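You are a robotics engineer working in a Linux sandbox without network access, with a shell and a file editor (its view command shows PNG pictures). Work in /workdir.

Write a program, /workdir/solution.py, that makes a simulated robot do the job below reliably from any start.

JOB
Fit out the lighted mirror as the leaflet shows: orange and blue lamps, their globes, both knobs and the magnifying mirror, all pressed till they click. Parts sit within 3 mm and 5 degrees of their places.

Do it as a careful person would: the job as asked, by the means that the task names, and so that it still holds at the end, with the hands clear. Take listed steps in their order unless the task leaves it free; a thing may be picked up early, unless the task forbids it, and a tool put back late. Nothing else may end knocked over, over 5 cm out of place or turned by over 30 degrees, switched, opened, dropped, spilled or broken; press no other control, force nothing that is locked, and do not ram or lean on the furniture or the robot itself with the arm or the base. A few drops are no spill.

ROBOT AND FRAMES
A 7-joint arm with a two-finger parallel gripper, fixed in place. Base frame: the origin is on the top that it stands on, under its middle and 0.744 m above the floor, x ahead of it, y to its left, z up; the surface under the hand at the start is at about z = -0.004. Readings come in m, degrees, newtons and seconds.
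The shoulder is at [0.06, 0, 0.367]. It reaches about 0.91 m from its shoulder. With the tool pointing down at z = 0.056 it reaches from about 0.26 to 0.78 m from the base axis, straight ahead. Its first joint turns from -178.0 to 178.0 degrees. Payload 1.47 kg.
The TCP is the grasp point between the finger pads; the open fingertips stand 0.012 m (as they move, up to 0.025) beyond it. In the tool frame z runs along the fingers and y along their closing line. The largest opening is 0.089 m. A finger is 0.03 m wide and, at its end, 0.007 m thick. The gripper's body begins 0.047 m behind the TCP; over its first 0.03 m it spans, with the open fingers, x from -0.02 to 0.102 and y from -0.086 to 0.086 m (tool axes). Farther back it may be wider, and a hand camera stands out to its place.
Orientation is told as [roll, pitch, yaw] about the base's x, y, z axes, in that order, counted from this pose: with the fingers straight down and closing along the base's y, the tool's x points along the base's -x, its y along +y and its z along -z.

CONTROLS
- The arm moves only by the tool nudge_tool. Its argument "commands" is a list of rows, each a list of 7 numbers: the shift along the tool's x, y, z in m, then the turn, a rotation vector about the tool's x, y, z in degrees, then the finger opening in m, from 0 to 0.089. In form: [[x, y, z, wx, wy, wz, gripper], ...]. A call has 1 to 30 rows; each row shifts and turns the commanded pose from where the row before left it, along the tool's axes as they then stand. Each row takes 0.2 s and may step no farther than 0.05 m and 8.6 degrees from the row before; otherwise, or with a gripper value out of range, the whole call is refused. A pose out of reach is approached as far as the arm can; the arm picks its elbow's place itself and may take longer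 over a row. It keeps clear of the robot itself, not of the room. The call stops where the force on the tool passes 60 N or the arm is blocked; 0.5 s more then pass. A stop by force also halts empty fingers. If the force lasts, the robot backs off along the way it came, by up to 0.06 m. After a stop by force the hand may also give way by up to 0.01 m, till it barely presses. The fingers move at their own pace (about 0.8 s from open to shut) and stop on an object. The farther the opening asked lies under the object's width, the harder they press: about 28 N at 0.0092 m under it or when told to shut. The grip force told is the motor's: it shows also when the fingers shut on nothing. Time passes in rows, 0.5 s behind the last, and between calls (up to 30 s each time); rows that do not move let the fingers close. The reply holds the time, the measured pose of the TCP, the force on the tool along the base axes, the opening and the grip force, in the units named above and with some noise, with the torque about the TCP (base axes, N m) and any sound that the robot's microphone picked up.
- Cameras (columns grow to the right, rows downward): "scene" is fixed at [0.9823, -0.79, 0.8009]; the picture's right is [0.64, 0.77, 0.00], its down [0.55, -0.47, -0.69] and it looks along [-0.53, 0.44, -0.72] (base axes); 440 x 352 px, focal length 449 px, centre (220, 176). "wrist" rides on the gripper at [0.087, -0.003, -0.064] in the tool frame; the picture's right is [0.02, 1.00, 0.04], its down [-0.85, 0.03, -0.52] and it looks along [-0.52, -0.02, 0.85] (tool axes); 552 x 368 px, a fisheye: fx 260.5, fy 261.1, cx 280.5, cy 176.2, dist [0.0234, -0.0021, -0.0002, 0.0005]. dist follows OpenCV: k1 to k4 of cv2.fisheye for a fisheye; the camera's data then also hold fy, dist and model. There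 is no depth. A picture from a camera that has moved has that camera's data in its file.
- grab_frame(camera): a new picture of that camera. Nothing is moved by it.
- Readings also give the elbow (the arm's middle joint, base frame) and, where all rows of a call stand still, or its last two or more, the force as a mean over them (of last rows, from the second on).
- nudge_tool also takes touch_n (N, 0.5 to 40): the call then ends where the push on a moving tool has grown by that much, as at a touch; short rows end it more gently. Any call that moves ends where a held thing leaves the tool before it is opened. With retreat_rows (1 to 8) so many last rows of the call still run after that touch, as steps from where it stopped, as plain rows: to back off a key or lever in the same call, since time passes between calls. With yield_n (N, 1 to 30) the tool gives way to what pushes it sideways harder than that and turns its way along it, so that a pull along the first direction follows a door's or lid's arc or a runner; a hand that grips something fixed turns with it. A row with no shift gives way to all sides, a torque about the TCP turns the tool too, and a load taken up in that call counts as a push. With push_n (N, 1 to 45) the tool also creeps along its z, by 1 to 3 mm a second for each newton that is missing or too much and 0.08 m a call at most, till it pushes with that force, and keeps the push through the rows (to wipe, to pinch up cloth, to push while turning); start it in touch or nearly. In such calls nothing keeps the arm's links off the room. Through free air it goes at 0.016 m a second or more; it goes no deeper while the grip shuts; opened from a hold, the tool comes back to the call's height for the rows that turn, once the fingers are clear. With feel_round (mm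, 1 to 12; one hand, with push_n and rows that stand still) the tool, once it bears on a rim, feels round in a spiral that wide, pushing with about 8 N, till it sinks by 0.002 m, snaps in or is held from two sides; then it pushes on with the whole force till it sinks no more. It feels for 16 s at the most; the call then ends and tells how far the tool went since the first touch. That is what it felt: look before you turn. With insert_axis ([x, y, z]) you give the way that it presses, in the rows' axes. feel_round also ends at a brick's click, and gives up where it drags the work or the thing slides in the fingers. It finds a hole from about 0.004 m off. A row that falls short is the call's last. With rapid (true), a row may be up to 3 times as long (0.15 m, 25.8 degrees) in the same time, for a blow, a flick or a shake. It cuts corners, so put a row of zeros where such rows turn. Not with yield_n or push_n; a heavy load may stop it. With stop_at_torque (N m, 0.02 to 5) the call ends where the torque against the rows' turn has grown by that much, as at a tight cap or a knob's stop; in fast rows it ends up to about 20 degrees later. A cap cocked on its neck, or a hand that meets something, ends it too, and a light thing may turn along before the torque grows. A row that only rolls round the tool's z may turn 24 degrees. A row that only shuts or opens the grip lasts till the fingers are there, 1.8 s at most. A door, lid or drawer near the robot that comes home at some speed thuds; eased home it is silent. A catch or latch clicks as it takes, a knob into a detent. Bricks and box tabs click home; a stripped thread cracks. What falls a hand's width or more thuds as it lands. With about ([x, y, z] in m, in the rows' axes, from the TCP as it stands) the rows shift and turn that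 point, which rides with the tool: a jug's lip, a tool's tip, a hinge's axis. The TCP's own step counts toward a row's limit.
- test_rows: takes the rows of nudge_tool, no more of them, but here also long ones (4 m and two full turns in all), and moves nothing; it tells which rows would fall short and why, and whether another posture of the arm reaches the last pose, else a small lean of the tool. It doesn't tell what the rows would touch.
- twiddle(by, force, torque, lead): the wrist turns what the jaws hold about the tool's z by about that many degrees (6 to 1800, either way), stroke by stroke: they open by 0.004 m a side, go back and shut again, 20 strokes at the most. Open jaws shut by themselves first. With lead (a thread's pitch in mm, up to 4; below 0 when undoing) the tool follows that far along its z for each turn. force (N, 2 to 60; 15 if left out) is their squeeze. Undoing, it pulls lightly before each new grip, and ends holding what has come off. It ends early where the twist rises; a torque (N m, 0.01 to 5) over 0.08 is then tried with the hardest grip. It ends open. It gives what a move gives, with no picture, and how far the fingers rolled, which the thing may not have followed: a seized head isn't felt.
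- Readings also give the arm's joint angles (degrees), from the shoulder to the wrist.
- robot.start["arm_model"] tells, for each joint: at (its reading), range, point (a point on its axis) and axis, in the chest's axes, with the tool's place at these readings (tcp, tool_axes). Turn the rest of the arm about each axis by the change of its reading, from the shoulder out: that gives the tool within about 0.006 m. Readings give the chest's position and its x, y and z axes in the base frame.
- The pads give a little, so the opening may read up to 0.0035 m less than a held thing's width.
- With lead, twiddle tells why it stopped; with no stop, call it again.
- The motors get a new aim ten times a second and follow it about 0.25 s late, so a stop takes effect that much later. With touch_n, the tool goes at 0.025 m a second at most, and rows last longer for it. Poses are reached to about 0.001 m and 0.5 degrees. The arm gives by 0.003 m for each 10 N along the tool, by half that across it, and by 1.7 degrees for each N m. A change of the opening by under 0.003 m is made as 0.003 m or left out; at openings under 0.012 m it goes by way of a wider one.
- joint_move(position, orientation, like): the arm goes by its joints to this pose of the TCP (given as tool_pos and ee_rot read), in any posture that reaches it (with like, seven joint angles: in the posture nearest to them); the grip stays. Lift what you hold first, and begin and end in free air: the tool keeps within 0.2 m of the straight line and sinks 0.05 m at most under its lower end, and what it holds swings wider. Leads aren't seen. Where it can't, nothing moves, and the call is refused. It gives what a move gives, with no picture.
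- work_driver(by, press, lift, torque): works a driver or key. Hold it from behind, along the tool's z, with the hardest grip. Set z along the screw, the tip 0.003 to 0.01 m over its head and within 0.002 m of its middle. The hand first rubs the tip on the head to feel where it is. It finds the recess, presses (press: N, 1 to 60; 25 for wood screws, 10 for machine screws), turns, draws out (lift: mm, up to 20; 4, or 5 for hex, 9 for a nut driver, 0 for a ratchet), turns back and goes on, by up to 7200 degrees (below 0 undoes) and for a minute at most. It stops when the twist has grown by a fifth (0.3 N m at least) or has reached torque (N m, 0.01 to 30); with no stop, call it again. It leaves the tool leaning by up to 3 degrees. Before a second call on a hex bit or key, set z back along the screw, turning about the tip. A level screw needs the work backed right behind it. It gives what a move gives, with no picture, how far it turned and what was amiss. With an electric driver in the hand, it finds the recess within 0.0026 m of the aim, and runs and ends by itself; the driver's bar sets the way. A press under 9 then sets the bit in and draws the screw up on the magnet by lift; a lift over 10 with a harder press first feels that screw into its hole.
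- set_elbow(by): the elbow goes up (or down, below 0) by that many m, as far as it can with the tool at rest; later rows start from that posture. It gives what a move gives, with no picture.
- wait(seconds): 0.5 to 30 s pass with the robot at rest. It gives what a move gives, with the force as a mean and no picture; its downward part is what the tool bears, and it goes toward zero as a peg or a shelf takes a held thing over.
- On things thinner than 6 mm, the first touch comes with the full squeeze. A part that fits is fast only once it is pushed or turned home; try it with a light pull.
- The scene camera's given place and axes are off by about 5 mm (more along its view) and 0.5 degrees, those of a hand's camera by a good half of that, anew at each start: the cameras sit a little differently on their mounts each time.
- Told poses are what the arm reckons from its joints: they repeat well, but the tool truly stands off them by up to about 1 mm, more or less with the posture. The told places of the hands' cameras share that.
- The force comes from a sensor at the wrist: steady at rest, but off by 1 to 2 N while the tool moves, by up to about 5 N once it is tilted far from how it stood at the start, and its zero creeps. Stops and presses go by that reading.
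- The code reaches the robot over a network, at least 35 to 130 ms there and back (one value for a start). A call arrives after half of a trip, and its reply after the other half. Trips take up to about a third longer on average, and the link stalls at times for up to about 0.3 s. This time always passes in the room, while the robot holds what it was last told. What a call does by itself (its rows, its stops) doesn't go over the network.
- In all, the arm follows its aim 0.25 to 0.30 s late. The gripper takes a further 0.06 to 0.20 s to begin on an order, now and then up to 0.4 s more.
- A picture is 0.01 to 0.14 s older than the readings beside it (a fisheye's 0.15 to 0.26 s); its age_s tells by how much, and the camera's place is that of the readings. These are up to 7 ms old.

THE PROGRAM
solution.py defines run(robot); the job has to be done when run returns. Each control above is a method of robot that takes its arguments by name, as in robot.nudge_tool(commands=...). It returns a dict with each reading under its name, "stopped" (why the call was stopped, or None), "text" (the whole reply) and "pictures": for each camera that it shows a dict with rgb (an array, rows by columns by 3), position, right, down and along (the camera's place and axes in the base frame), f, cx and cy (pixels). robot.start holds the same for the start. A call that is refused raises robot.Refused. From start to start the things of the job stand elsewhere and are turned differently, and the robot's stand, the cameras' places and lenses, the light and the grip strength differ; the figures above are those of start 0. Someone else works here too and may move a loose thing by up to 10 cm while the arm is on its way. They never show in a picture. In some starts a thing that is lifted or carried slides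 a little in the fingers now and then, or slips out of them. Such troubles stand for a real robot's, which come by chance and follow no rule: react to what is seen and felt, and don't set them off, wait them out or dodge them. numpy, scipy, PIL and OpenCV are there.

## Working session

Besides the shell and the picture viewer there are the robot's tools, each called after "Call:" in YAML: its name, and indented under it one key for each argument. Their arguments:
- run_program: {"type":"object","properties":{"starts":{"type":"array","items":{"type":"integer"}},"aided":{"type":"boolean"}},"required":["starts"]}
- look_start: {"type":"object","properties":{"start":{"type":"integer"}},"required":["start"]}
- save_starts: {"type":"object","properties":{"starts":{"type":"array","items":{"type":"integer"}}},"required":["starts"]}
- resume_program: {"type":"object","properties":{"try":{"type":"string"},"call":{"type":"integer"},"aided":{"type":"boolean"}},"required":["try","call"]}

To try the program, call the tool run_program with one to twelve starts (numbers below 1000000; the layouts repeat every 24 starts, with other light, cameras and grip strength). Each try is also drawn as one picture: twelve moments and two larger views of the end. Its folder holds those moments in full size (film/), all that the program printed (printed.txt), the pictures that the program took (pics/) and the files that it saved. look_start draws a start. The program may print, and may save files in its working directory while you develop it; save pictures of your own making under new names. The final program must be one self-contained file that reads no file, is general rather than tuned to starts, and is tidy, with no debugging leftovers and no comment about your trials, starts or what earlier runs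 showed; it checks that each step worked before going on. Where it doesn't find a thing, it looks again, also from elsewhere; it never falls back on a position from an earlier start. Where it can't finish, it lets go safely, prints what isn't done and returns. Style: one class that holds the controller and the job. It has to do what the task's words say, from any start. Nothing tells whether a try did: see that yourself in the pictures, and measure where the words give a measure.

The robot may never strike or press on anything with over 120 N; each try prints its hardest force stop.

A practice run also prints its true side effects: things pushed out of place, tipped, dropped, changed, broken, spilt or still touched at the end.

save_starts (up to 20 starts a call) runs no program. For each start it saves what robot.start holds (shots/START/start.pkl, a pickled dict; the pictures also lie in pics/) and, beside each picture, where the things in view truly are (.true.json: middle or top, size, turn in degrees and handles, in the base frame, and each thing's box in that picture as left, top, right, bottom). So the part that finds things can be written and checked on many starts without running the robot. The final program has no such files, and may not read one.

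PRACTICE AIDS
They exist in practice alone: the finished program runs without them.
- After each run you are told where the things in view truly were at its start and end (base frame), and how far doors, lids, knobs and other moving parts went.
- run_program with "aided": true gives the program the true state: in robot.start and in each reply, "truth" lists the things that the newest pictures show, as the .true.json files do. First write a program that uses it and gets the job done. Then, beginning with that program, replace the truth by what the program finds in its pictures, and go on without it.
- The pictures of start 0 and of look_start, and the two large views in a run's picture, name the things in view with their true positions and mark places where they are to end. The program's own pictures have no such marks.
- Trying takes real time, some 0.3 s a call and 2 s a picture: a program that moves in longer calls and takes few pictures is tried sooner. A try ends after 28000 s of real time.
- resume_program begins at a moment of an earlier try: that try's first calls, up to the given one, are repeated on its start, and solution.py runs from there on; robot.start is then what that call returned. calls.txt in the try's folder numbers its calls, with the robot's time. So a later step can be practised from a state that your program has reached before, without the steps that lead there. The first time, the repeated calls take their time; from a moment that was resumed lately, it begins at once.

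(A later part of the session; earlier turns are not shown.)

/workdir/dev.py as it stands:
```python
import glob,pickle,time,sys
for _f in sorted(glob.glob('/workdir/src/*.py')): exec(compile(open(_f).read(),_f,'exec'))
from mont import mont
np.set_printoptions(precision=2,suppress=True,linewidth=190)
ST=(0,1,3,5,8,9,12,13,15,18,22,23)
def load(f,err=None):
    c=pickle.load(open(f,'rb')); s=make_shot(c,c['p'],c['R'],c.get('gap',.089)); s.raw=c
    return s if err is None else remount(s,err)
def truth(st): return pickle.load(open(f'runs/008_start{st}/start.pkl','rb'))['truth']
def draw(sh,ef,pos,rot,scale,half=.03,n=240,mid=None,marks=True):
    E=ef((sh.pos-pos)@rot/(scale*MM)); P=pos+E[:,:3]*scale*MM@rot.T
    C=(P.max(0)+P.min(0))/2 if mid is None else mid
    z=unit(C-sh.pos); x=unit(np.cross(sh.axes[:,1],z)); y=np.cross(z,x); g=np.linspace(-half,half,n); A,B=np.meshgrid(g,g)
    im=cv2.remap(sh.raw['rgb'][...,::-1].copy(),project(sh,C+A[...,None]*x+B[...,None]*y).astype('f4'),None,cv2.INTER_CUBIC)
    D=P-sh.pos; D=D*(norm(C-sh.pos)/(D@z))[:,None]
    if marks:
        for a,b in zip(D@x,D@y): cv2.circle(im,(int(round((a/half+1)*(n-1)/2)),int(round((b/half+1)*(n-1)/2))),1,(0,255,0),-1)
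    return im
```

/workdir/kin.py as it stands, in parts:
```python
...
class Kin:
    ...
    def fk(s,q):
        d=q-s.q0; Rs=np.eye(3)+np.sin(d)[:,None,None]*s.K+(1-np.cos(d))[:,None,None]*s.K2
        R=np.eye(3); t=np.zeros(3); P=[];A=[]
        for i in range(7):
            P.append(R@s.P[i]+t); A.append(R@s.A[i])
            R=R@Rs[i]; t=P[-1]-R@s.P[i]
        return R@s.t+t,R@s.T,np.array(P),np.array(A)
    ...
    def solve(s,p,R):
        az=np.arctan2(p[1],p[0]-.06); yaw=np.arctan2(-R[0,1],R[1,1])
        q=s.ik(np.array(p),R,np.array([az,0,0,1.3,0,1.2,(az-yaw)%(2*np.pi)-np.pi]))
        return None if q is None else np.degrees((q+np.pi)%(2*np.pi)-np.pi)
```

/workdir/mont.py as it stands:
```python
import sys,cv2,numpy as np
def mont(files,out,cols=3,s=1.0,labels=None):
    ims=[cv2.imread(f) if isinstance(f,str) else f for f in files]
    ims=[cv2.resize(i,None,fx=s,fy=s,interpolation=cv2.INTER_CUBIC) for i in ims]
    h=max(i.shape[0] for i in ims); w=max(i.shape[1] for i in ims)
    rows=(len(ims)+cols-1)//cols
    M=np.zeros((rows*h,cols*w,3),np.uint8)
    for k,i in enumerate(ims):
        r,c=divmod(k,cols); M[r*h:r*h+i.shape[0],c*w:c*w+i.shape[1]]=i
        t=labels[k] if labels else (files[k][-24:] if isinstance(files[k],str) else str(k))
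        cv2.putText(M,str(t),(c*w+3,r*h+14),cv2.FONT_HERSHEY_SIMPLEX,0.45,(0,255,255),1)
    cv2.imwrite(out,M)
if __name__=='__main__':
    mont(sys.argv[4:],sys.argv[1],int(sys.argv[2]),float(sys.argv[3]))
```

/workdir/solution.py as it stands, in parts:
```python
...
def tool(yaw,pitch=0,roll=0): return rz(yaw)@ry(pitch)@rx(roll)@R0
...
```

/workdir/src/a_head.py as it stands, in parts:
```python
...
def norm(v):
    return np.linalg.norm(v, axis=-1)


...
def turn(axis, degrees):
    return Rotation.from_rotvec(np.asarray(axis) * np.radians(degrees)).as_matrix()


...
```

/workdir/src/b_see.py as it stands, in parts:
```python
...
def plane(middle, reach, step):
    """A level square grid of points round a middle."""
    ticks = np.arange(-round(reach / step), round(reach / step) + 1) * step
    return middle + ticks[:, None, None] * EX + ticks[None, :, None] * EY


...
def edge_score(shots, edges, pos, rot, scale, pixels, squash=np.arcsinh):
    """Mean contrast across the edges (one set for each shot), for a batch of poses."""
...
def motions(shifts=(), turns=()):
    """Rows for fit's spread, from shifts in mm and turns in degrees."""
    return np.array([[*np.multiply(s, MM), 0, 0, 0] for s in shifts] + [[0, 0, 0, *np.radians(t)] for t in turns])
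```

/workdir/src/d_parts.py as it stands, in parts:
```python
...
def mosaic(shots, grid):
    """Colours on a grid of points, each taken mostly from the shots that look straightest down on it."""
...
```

View /workdir/v/a.png

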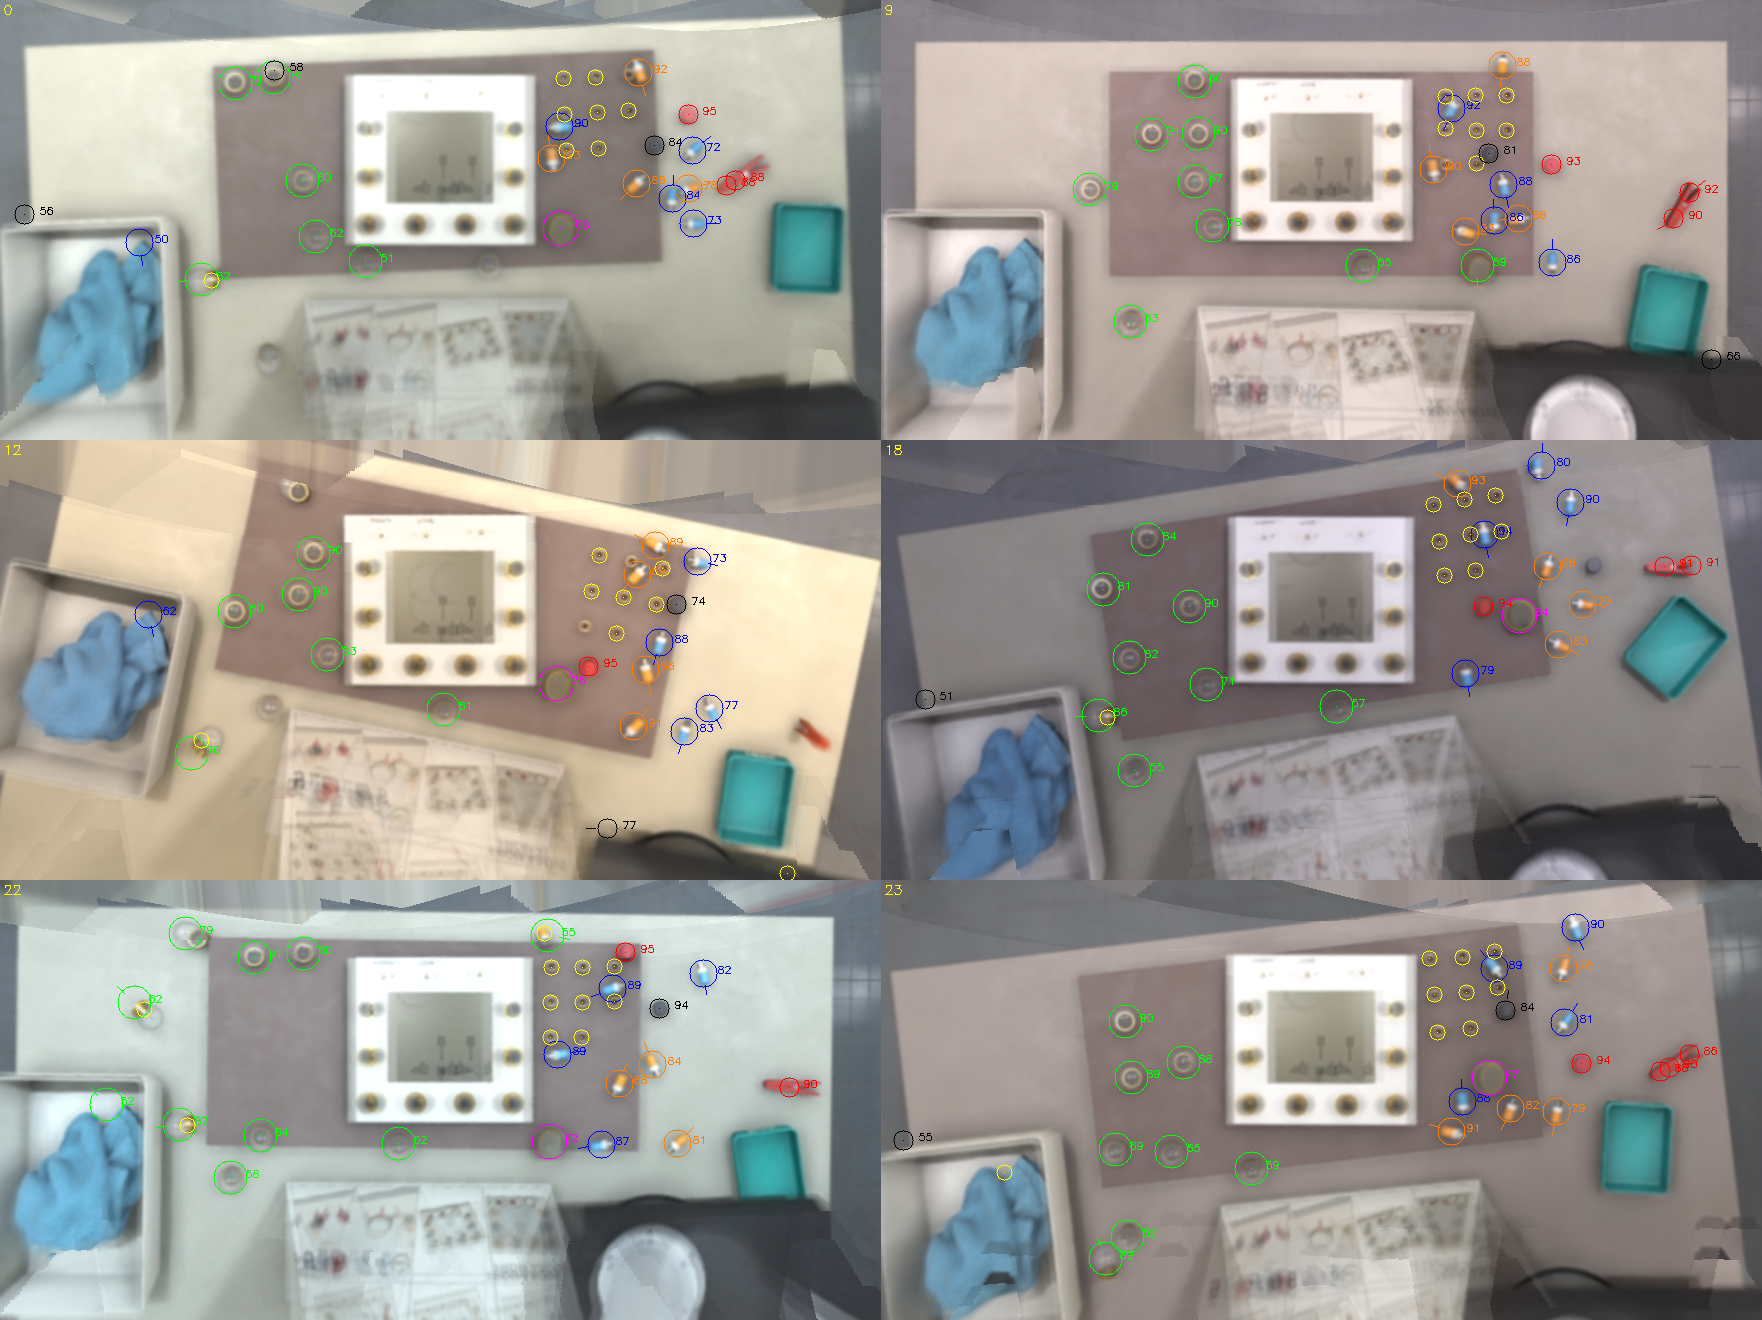

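```bash
cd /workdir && tail -42 runs/008_start0/solution.py; cat > t15.py <<'E'
from dev import *
from kin import Kin
st=pickle.load(open('runs/008_start0/start.pkl','rb')); print([k for k in st])
k=Kin(st); q=k.solve(np.array([.45,0,.05]),tool(180)); print(q)
t,T,P,A=k.fk(np.radians(q)); print(np.c_[P*1e3,A]); print(np.degrees(k.lim))
for s in (0,1,2,3,9,15,22):
    st=pickle.load(open(f'shots/{s}/start.pkl','rb')); c=st['pictures']['scene']; p=np.array(c['position']); a=np.array(c['along']); print(s,p,p-a*p[2]/a[2],st['tool_pos'],st['ee_rot'],st['joint angles'])
E
python3 t15.py; python3 mont.py v/a.png 3 1 runs/008_start{0,9,22,15,12,23}/o.png
```

```text
            if s.o['stopped']: break
        return s.o
    def grip(s,g):
        s.g=g; return s.take(s.r.nudge_tool(commands=[[0,0,0,0,0,0,g]]))
    def jm(s,p,R,like=None):
        e=Rot.from_matrix(R@R0).as_euler('xyz',degrees=True)
        k={} if like is None else {'like':[float(x) for x in like]}
        return s.take(s.r.joint_move(position=[float(x) for x in p],orientation=[float(x) for x in e],**k))
    def snap(s,name,cam='wrist'):
        o=s.r.grab_frame(camera=cam); c=dict(o['pictures'][cam])
        c['p']=s.p; c['R']=s.R; c['truth']=o.get('truth'); c['gap']=s.o['finger_gap']
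        pickle.dump(c,open(f'{name}.pkl','wb')); cv2.imwrite(f'{name}.png',c['rgb'][...,::-1]); return c
    def view(s,target,R,dist):
        cam=np.array([.087,-.003,-.064]); ax=np.array([-.52,-.02,.85])
        return np.array(target)-R@(cam+ax*dist)
def run(robot):
    b=B(robot); k=Kin(robot.start); t0=time.time()
    def jm(p,R):
        q=k.solve(p,R)
        if q is None or abs(q[6])>170 or q[3]<25: return False
        b.jm(p,R,q); return True
    def snap(n): b.take(robot.wait(seconds=.5)); b.snap(n)
    fr=robot.start['truth'][0]; C=np.array(fr['centre']); F=rz(fr['yaw']); C[2]=0
    pickle.dump(robot.start,open('start.pkl','wb'))
    b.go([b.p[0],b.p[1],.42])
    cam=np.array([.09,0,-.066])
    R=tool(155,20); jm(np.array([.48,-.2,.56])-R@cam,R); snap('o')
    for i,u in enumerate((.33,0,-.33)):
        R=tool(fr['yaw']+90,15)
        for sh in (1,.95,.9,.85,.8):
            p=(C+F@[u,0,0])*sh+[0,0,.48]-R@cam
            if k.solve(p+F@[0,-.01,0],R) is not None and jm(p,R): break
        snap(f's{i}0'); b.go(p+F@[0,.045,0]); snap(f's{i}1'); b.go(p+F@[.045,0,0]); snap(f's{i}2')
    def look(name,T,d,dyaw,pitch):
        for extra in (0,8,16,24,32):
            R=tool(np.degrees(np.arctan2(T[1],T[0]-.06))+180+dyaw,pitch+extra)
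            if jm(T-R@(cam+d*np.array([-.34,0,.94])),R): return snap(name)
        print('no',name)
    for i,(dy,pt) in enumerate(((0,20),(110,5),(-110,35),(0,-10))): look(f'c{i}',C+[0,0,.03],.27,dy,pt)
    for i,(u,v) in enumerate(((-.27,-.08),(-.28,.12),(.27,.1),(.27,-.07))): look(f'p{i}',C+F@[u,v,0],.3,30 if i==1 else 0,20)
    b.snap('scene','scene')
    print(time.time()-t0)
['stopped', 'text', 'clock', 'tool_pos', 'ee_rot', 'ft_force', 'torque', 'finger_gap', 'finger_force', 'joint angles', 'elbow', 'chest position', 'chest axes', 'truth', 'pictures', 'arm_model']
[ -0.    23.48   0.   144.15   0.03  12.37  -0.02]
[[ 60.1    0.02 366.9    0.     0.     1.  ]
 [ 60.1    0.02 366.9   -0.     1.     0.  ]
 [176.88   0.1  635.7    0.4    0.     0.92]
 [224.94   0.11 614.75  -0.     1.    -0.  ]
 [374.06   0.14 296.76   0.21  -0.    -0.98]
 [374.06   0.14 296.76   0.     1.     0.  ]
 [450.05   0.02 199.8    0.     0.    -1.  ]]
[[-175.  175.]
 [-116.  118.]
 [-175.  175.]
 [  -3.  181.]
 [-175.  175.]
 [ -95.  178.]
 [-175.  175.]]
0 [ 0.98 -0.79  0.8 ] [ 0.4 -0.3  0. ] [0.4563, -0.0777, 0.327] [0.0, 0.0, 0.1] [-99.6, -53.7, 67.5, 126.0, 48.5, 84.3, 129.1]
1 [0.9  0.47 1.16] [ 0.55 -0.36  0.  ] [0.1626, -0.3292, 0.3587] [0.0, 0.0, 0.0] [-79.7, -25.7, 6.0, 136.2, 2.8, 69.4, 104.7]
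2 [ 0.88 -0.28  1.03] [ 0.42 -0.32  0.  ] [0.4618, -0.0265, 0.288] [0.0, 0.0, -0.1] [74.7, -34.8, -70.1, 132.3, -36.1, 65.8, -154.9]
3 [ 0.8  -0.31  1.09] [ 0.47 -0.37  0.  ] [0.4509, -0.1052, 0.324] [0.0, 0.0, 0.0] [-103.7, -53.7, 68.1, 126.2, 48.7, 83.8, 125.1]
9 [ 0.78 -0.4   1.03] [ 0.33 -0.39  0.  ] [0.1095, -0.5046, 0.3349] [0.0, 0.1, 0.1] [-82.7, 6.8, -1.8, 107.4, 0.1, 65.7, 95.4]
15 [1.57 0.11 1.01] [ 0.48 -0.02  0.  ] [0.4579, -0.0697, 0.3166] [0.1, -0.1, 0.0] [-98.2, -53.4, 68.7, 127.3, 49.1, 82.6, 130.2]
22 [ 0.63 -0.4   1.1 ] [ 0.44 -0.35  0.  ] [0.1332, -0.3317, 0.3093] [0.0, 0.0, 0.0] [-83.4, -24.5, 5.4, 143.6, 2.6, 60.9, 100.3]
```

View /workdir/v/a.png

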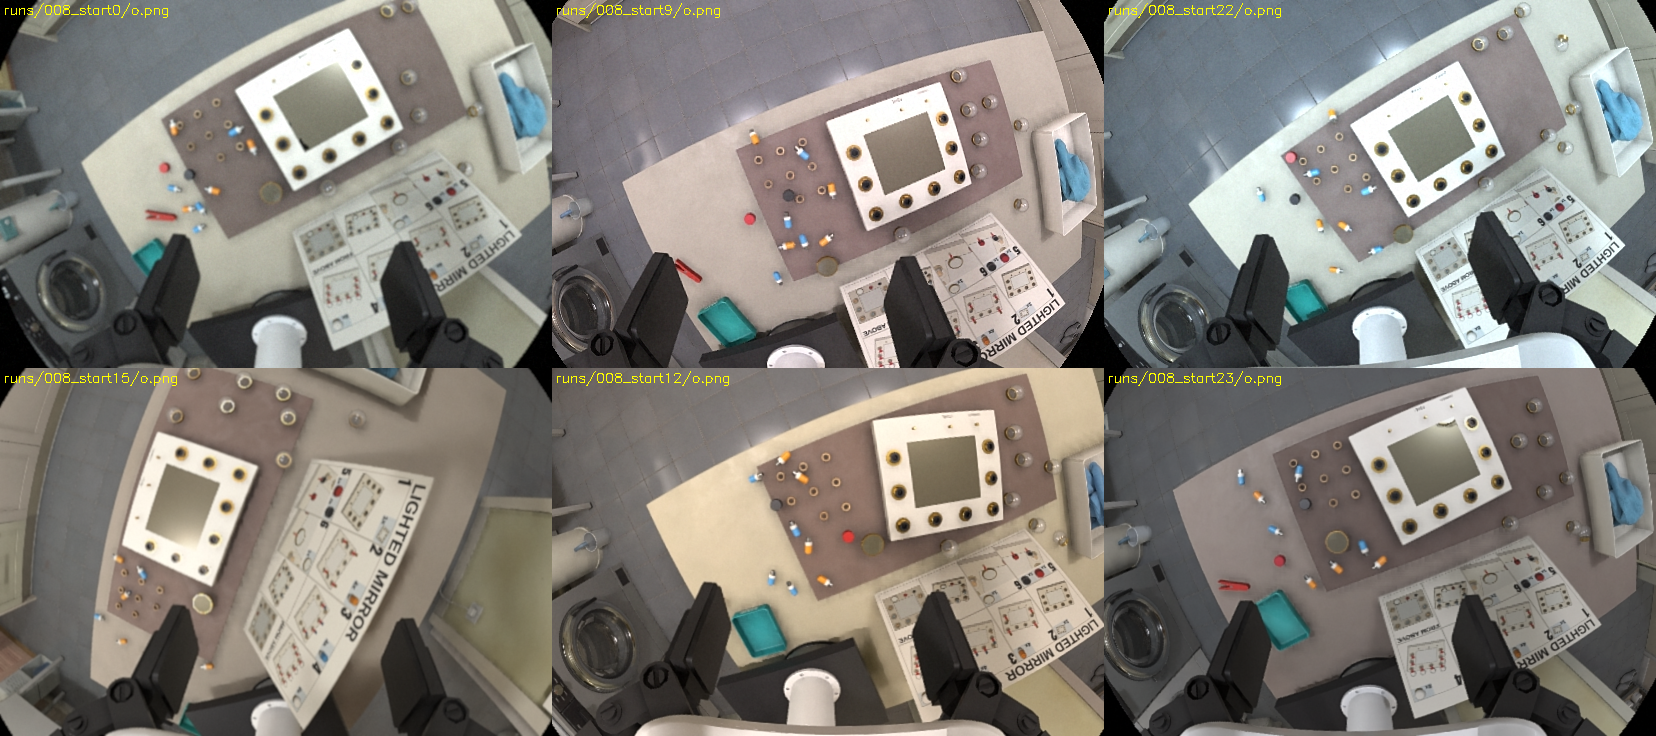

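```bash
cd /workdir && cat > t15.py <<'E'
from dev import *
cal=pickle.load(open('cal2.pkl','rb')); cloud=pickle.load(open('cloud.pkl','rb')); ims=[]
for st in (0,9,12,15,22,23):
    err,F=cal[st]; g=plane(np.array([.2,-.1,.10]),.3,.0012)
    S=[load(f'runs/008_start{st}/{n}.pkl',err) for n in ('o',)]
    im=mosaic(S,g).clip(0,255).astype('u1')[...,::-1].copy(); P=cloud[st]
    ij=((P-g[0,0])[:,:2]/.0012).round().astype(int).clip(0,500)
    im[ij[:,0],ij[:,1]]=cv2.applyColorMap((P[:,2]/.3*255).clip(0,255).astype('u1')[None],cv2.COLORMAP_JET)[0]
    for t in truth(st)[1:]:
        c=((np.array(t['centre'])-g[0,0])/.0012).astype(int); cv2.circle(im,(int(c[1]),int(c[0])),8,(0,0,255),1)
    for v in np.arange(-.4,.5,.1):
        i=int((v-g[0,0,0])/.0012); j=int((v-g[0,0,1])/.0012); c=(0,255,255) if abs(v)<.01 else (128,128,128)
        cv2.line(im,(0,i),(500,i),c); cv2.line(im,(j,0),(j,500),c)
    ims.append(im); Q=P[(P[:,0]<.22)&(abs(P[:,1])<.08)]; print(st,np.percentile(Q[:,2],[5,25,50,75,95]) if len(Q) else '')
mont(ims,'v/a.png',3,1,(0,9,12,15,22,23))
E
python3 t15.py
```

```text
0 [0.09 0.1  0.1  0.11 0.12]
9 [0.1  0.1  0.1  0.11 0.11]
12 [0.03 0.1  0.1  0.11 0.11]
15 [0.07 0.1  0.11 0.12 0.17]
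22 [0.06 0.1  0.11 0.17 0.22]
23 [0.06 0.1  0.1  0.11 0.11]
```

View /workdir/v/a.png

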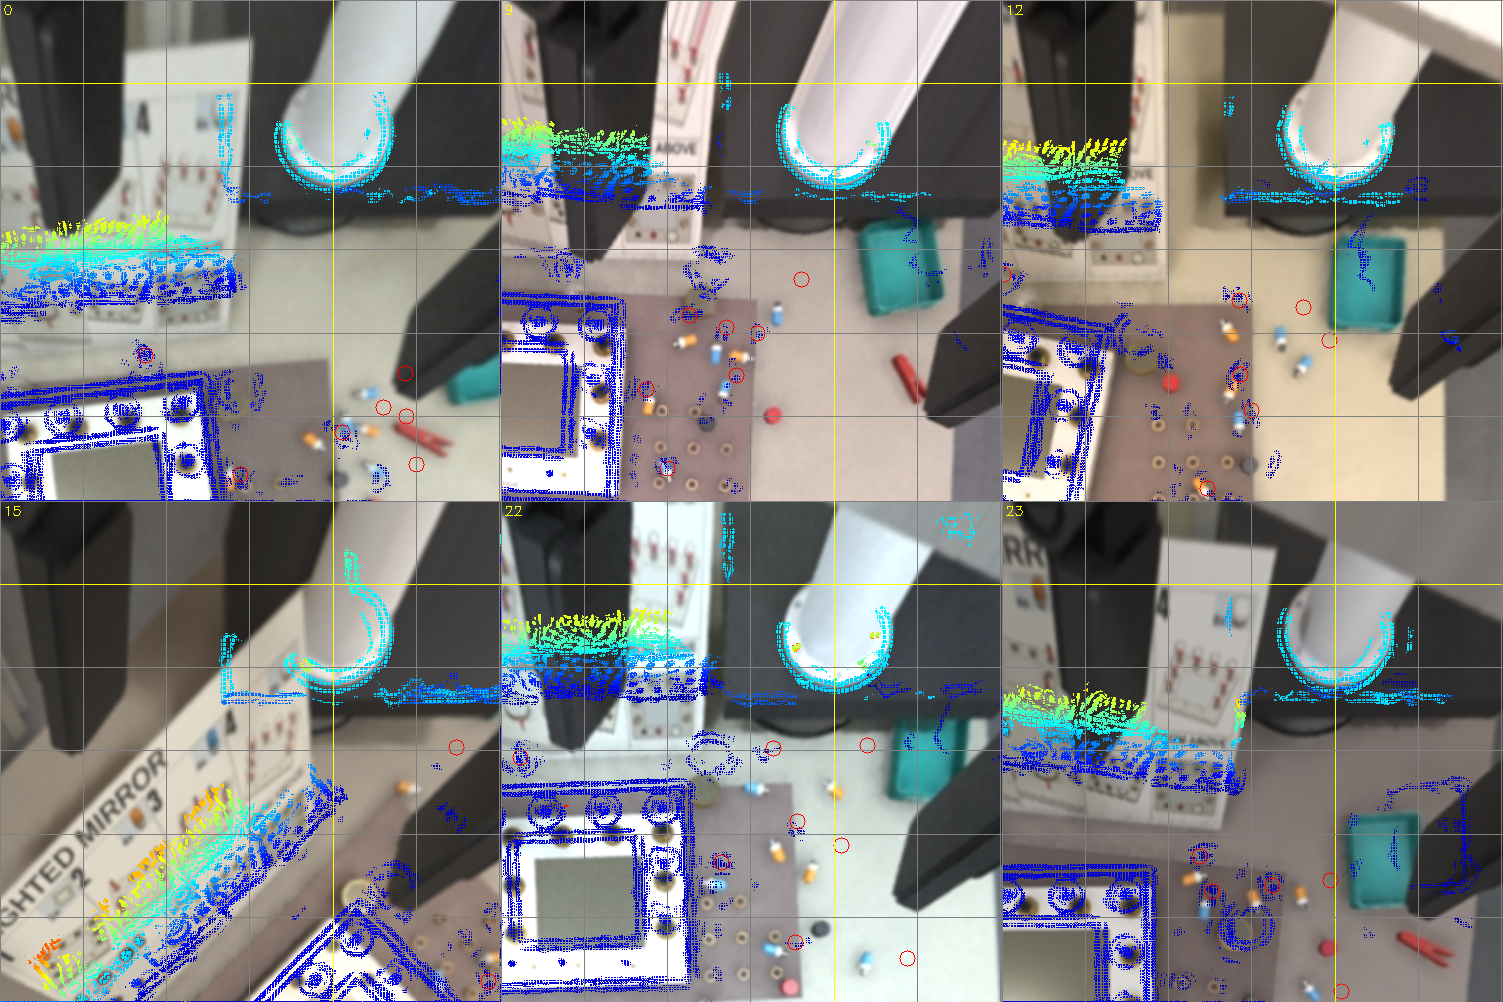

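```bash
cd /workdir && ls runs/019_start0/pics; cat runs/019_start0/pics/*2_wrist.json | head -c 600; df -h . | tail -1; cat > t15.py <<'E'
from dev import *
cal=pickle.load(open('cal2.pkl','rb')); res={**pickle.load(open('d1.pkl','rb')),**pickle.load(open('d2.pkl','rb'))}
def box_edges(box, sign):
    left, right, low, high = box; rows=[]
    for t in np.linspace(0.08, 0.92, 24):
        x, y = left + t * (right - left), low + t * (high - low)
        rows += [(px, py, 0, nx, ny, 0, sign, sign, sign) for px, py, nx, ny in
                 ((x, low, 0, -1), (x, high, 0, 1), (left, y, -1, 0), (right, y, 1, 0))]
    return np.array(rows)
H=[]
for st in ST:
    t=time.time(); err,F=cal[st]; S=[load(f'runs/008_start{st}/{n}.pkl',err) for n in ('s00','s10','s20','o')]
    E=box_edges((-328,328,-157,157),-.3); g=plane(F.pos-.0248*F.scale*UP,.09,.006).reshape(-1,3); best=(-9,)
    for yaw in range(-20,21):
        sc=edge_score(S,[E]*4,g,(turn(UP,yaw)@F.rot)[None],F.scale,3,np.tanh); best=max(best,(sc.max(),yaw,sc.argmax()))
    p,R=g[best[2]],turn(UP,best[1])@F.rot; t1=time.time()-t
    S+=[load(f'runs/008_start{st}/{n}.pkl',err) for n in ('p0','p1','c0','c1')]
    p,R,s=fit(S,lambda e:E,p,R,F.scale,motions([3*EX,3*EY],[.5*UP]))
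    off=[]
    for k in range(4):
        d=np.arange(-8,8.1,.5); e=E[k::4]; off.append(d[edge_score(S,[e]*8,p+d[:,None]*MM*(R@e[0,3:6]),R[None],F.scale,1.2).argmax()])
    h=np.array([(q.middle-p)@R/F.scale*1e3 for q in res[st][0] if q.kind=='holder']); H.append(h)
    print(st,'%.2f %d %.2f t%.1f'%(best[0],best[1],s,t1),(p-F.pos)@F.rot*1e3,np.array(off))
H=np.concatenate(H); T=cKDTree(H[:,:2]); seen=[]
for h in H:
    n=T.query_ball_point(h[:2],12)
    if len(n)>4 and not any(norm(h-s)<20 for s in seen): seen.append(h); print(len(n),np.median(H[n],0),H[n].std(0))
E
python3 t15.py
```

```text
000_scene.json
000_scene.png
000_wrist.json
000_wrist.png
011_wrist.json
011_wrist.png
078_wrist.json
078_wrist.png
/dev/vda        252G  1.9G   80G   3% /
0 0.96 -2 0.95 t4.2 [ -4.7    5.54 -25.1 ] [ 1.   1.5 -1.  -1.5]
1 0.94 3 0.89 t3.6 [-11.95  11.19 -25.53] [ 1.5  1.5 -1.  -1.5]
3 0.82 -4 0.82 t3.4 [ 16.82  25.27 -25.28] [ 2.  2. -1. -1.]
5 0.88 0 0.81 t3.4 [  0.21  19.96 -25.72] [ 1.5  2.  -0.5 -1. ]
8 0.88 -6 0.82 t3.3 [-19.58  -0.31 -25.71] [ 1.5  1.5 -0.5 -1. ]
9 0.89 0 0.86 t3.2 [ -0.57  19.6  -24.08] [1.5 2.  0.  0. ]
12 0.95 11 0.91 t3.4 [ 21.13  12.51 -25.32] [ 1.5  2.   0.  -0.5]
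13 0.77 -18 0.78 t3.1 [  3.69   6.73 -23.96] [ 1.5  2.   0.  -1. ]
15 0.86 0 0.81 t3.5 [ 11.81  12.52 -24.53] [ 1.   2.  -0.5 -0.5]
18 0.81 -9 0.79 t3.4 [ -2.74   6.34 -24.64] [ 1.5  1.5 -0.5  0. ]
22 0.92 2 0.90 t3.7 [-25.71   5.72 -24.54] [ 1.5  2.  -0.5 -0.5]
23 0.82 -7 0.83 t3.4 [-17.13  23.94 -25.22] [ 2.   2.  -0.5 -1. ]
12 [240.66 -13.38   7.16] [0.44 0.6  1.41]
10 [ 240.21 -119.4     7.4 ] [1.   1.55 3.08]
12 [192.74 -66.21   8.  ] [0.62 1.42 2.06]
12 [ 192.72 -118.99    8.88] [0.49 1.62 2.17]
12 [240.46 -66.09   7.75] [0.67 1.3  2.47]
11 [287.91 -67.11   1.89] [0.94 0.92 3.24]
9 [192.51 -12.79   7.31] [0.5  0.66 0.96]
11 [ 287.75 -121.23    4.24] [1.01 1.36 2.89]cat: 'runs/019_start0/pics/*2_wrist.json': No such file or directory
```

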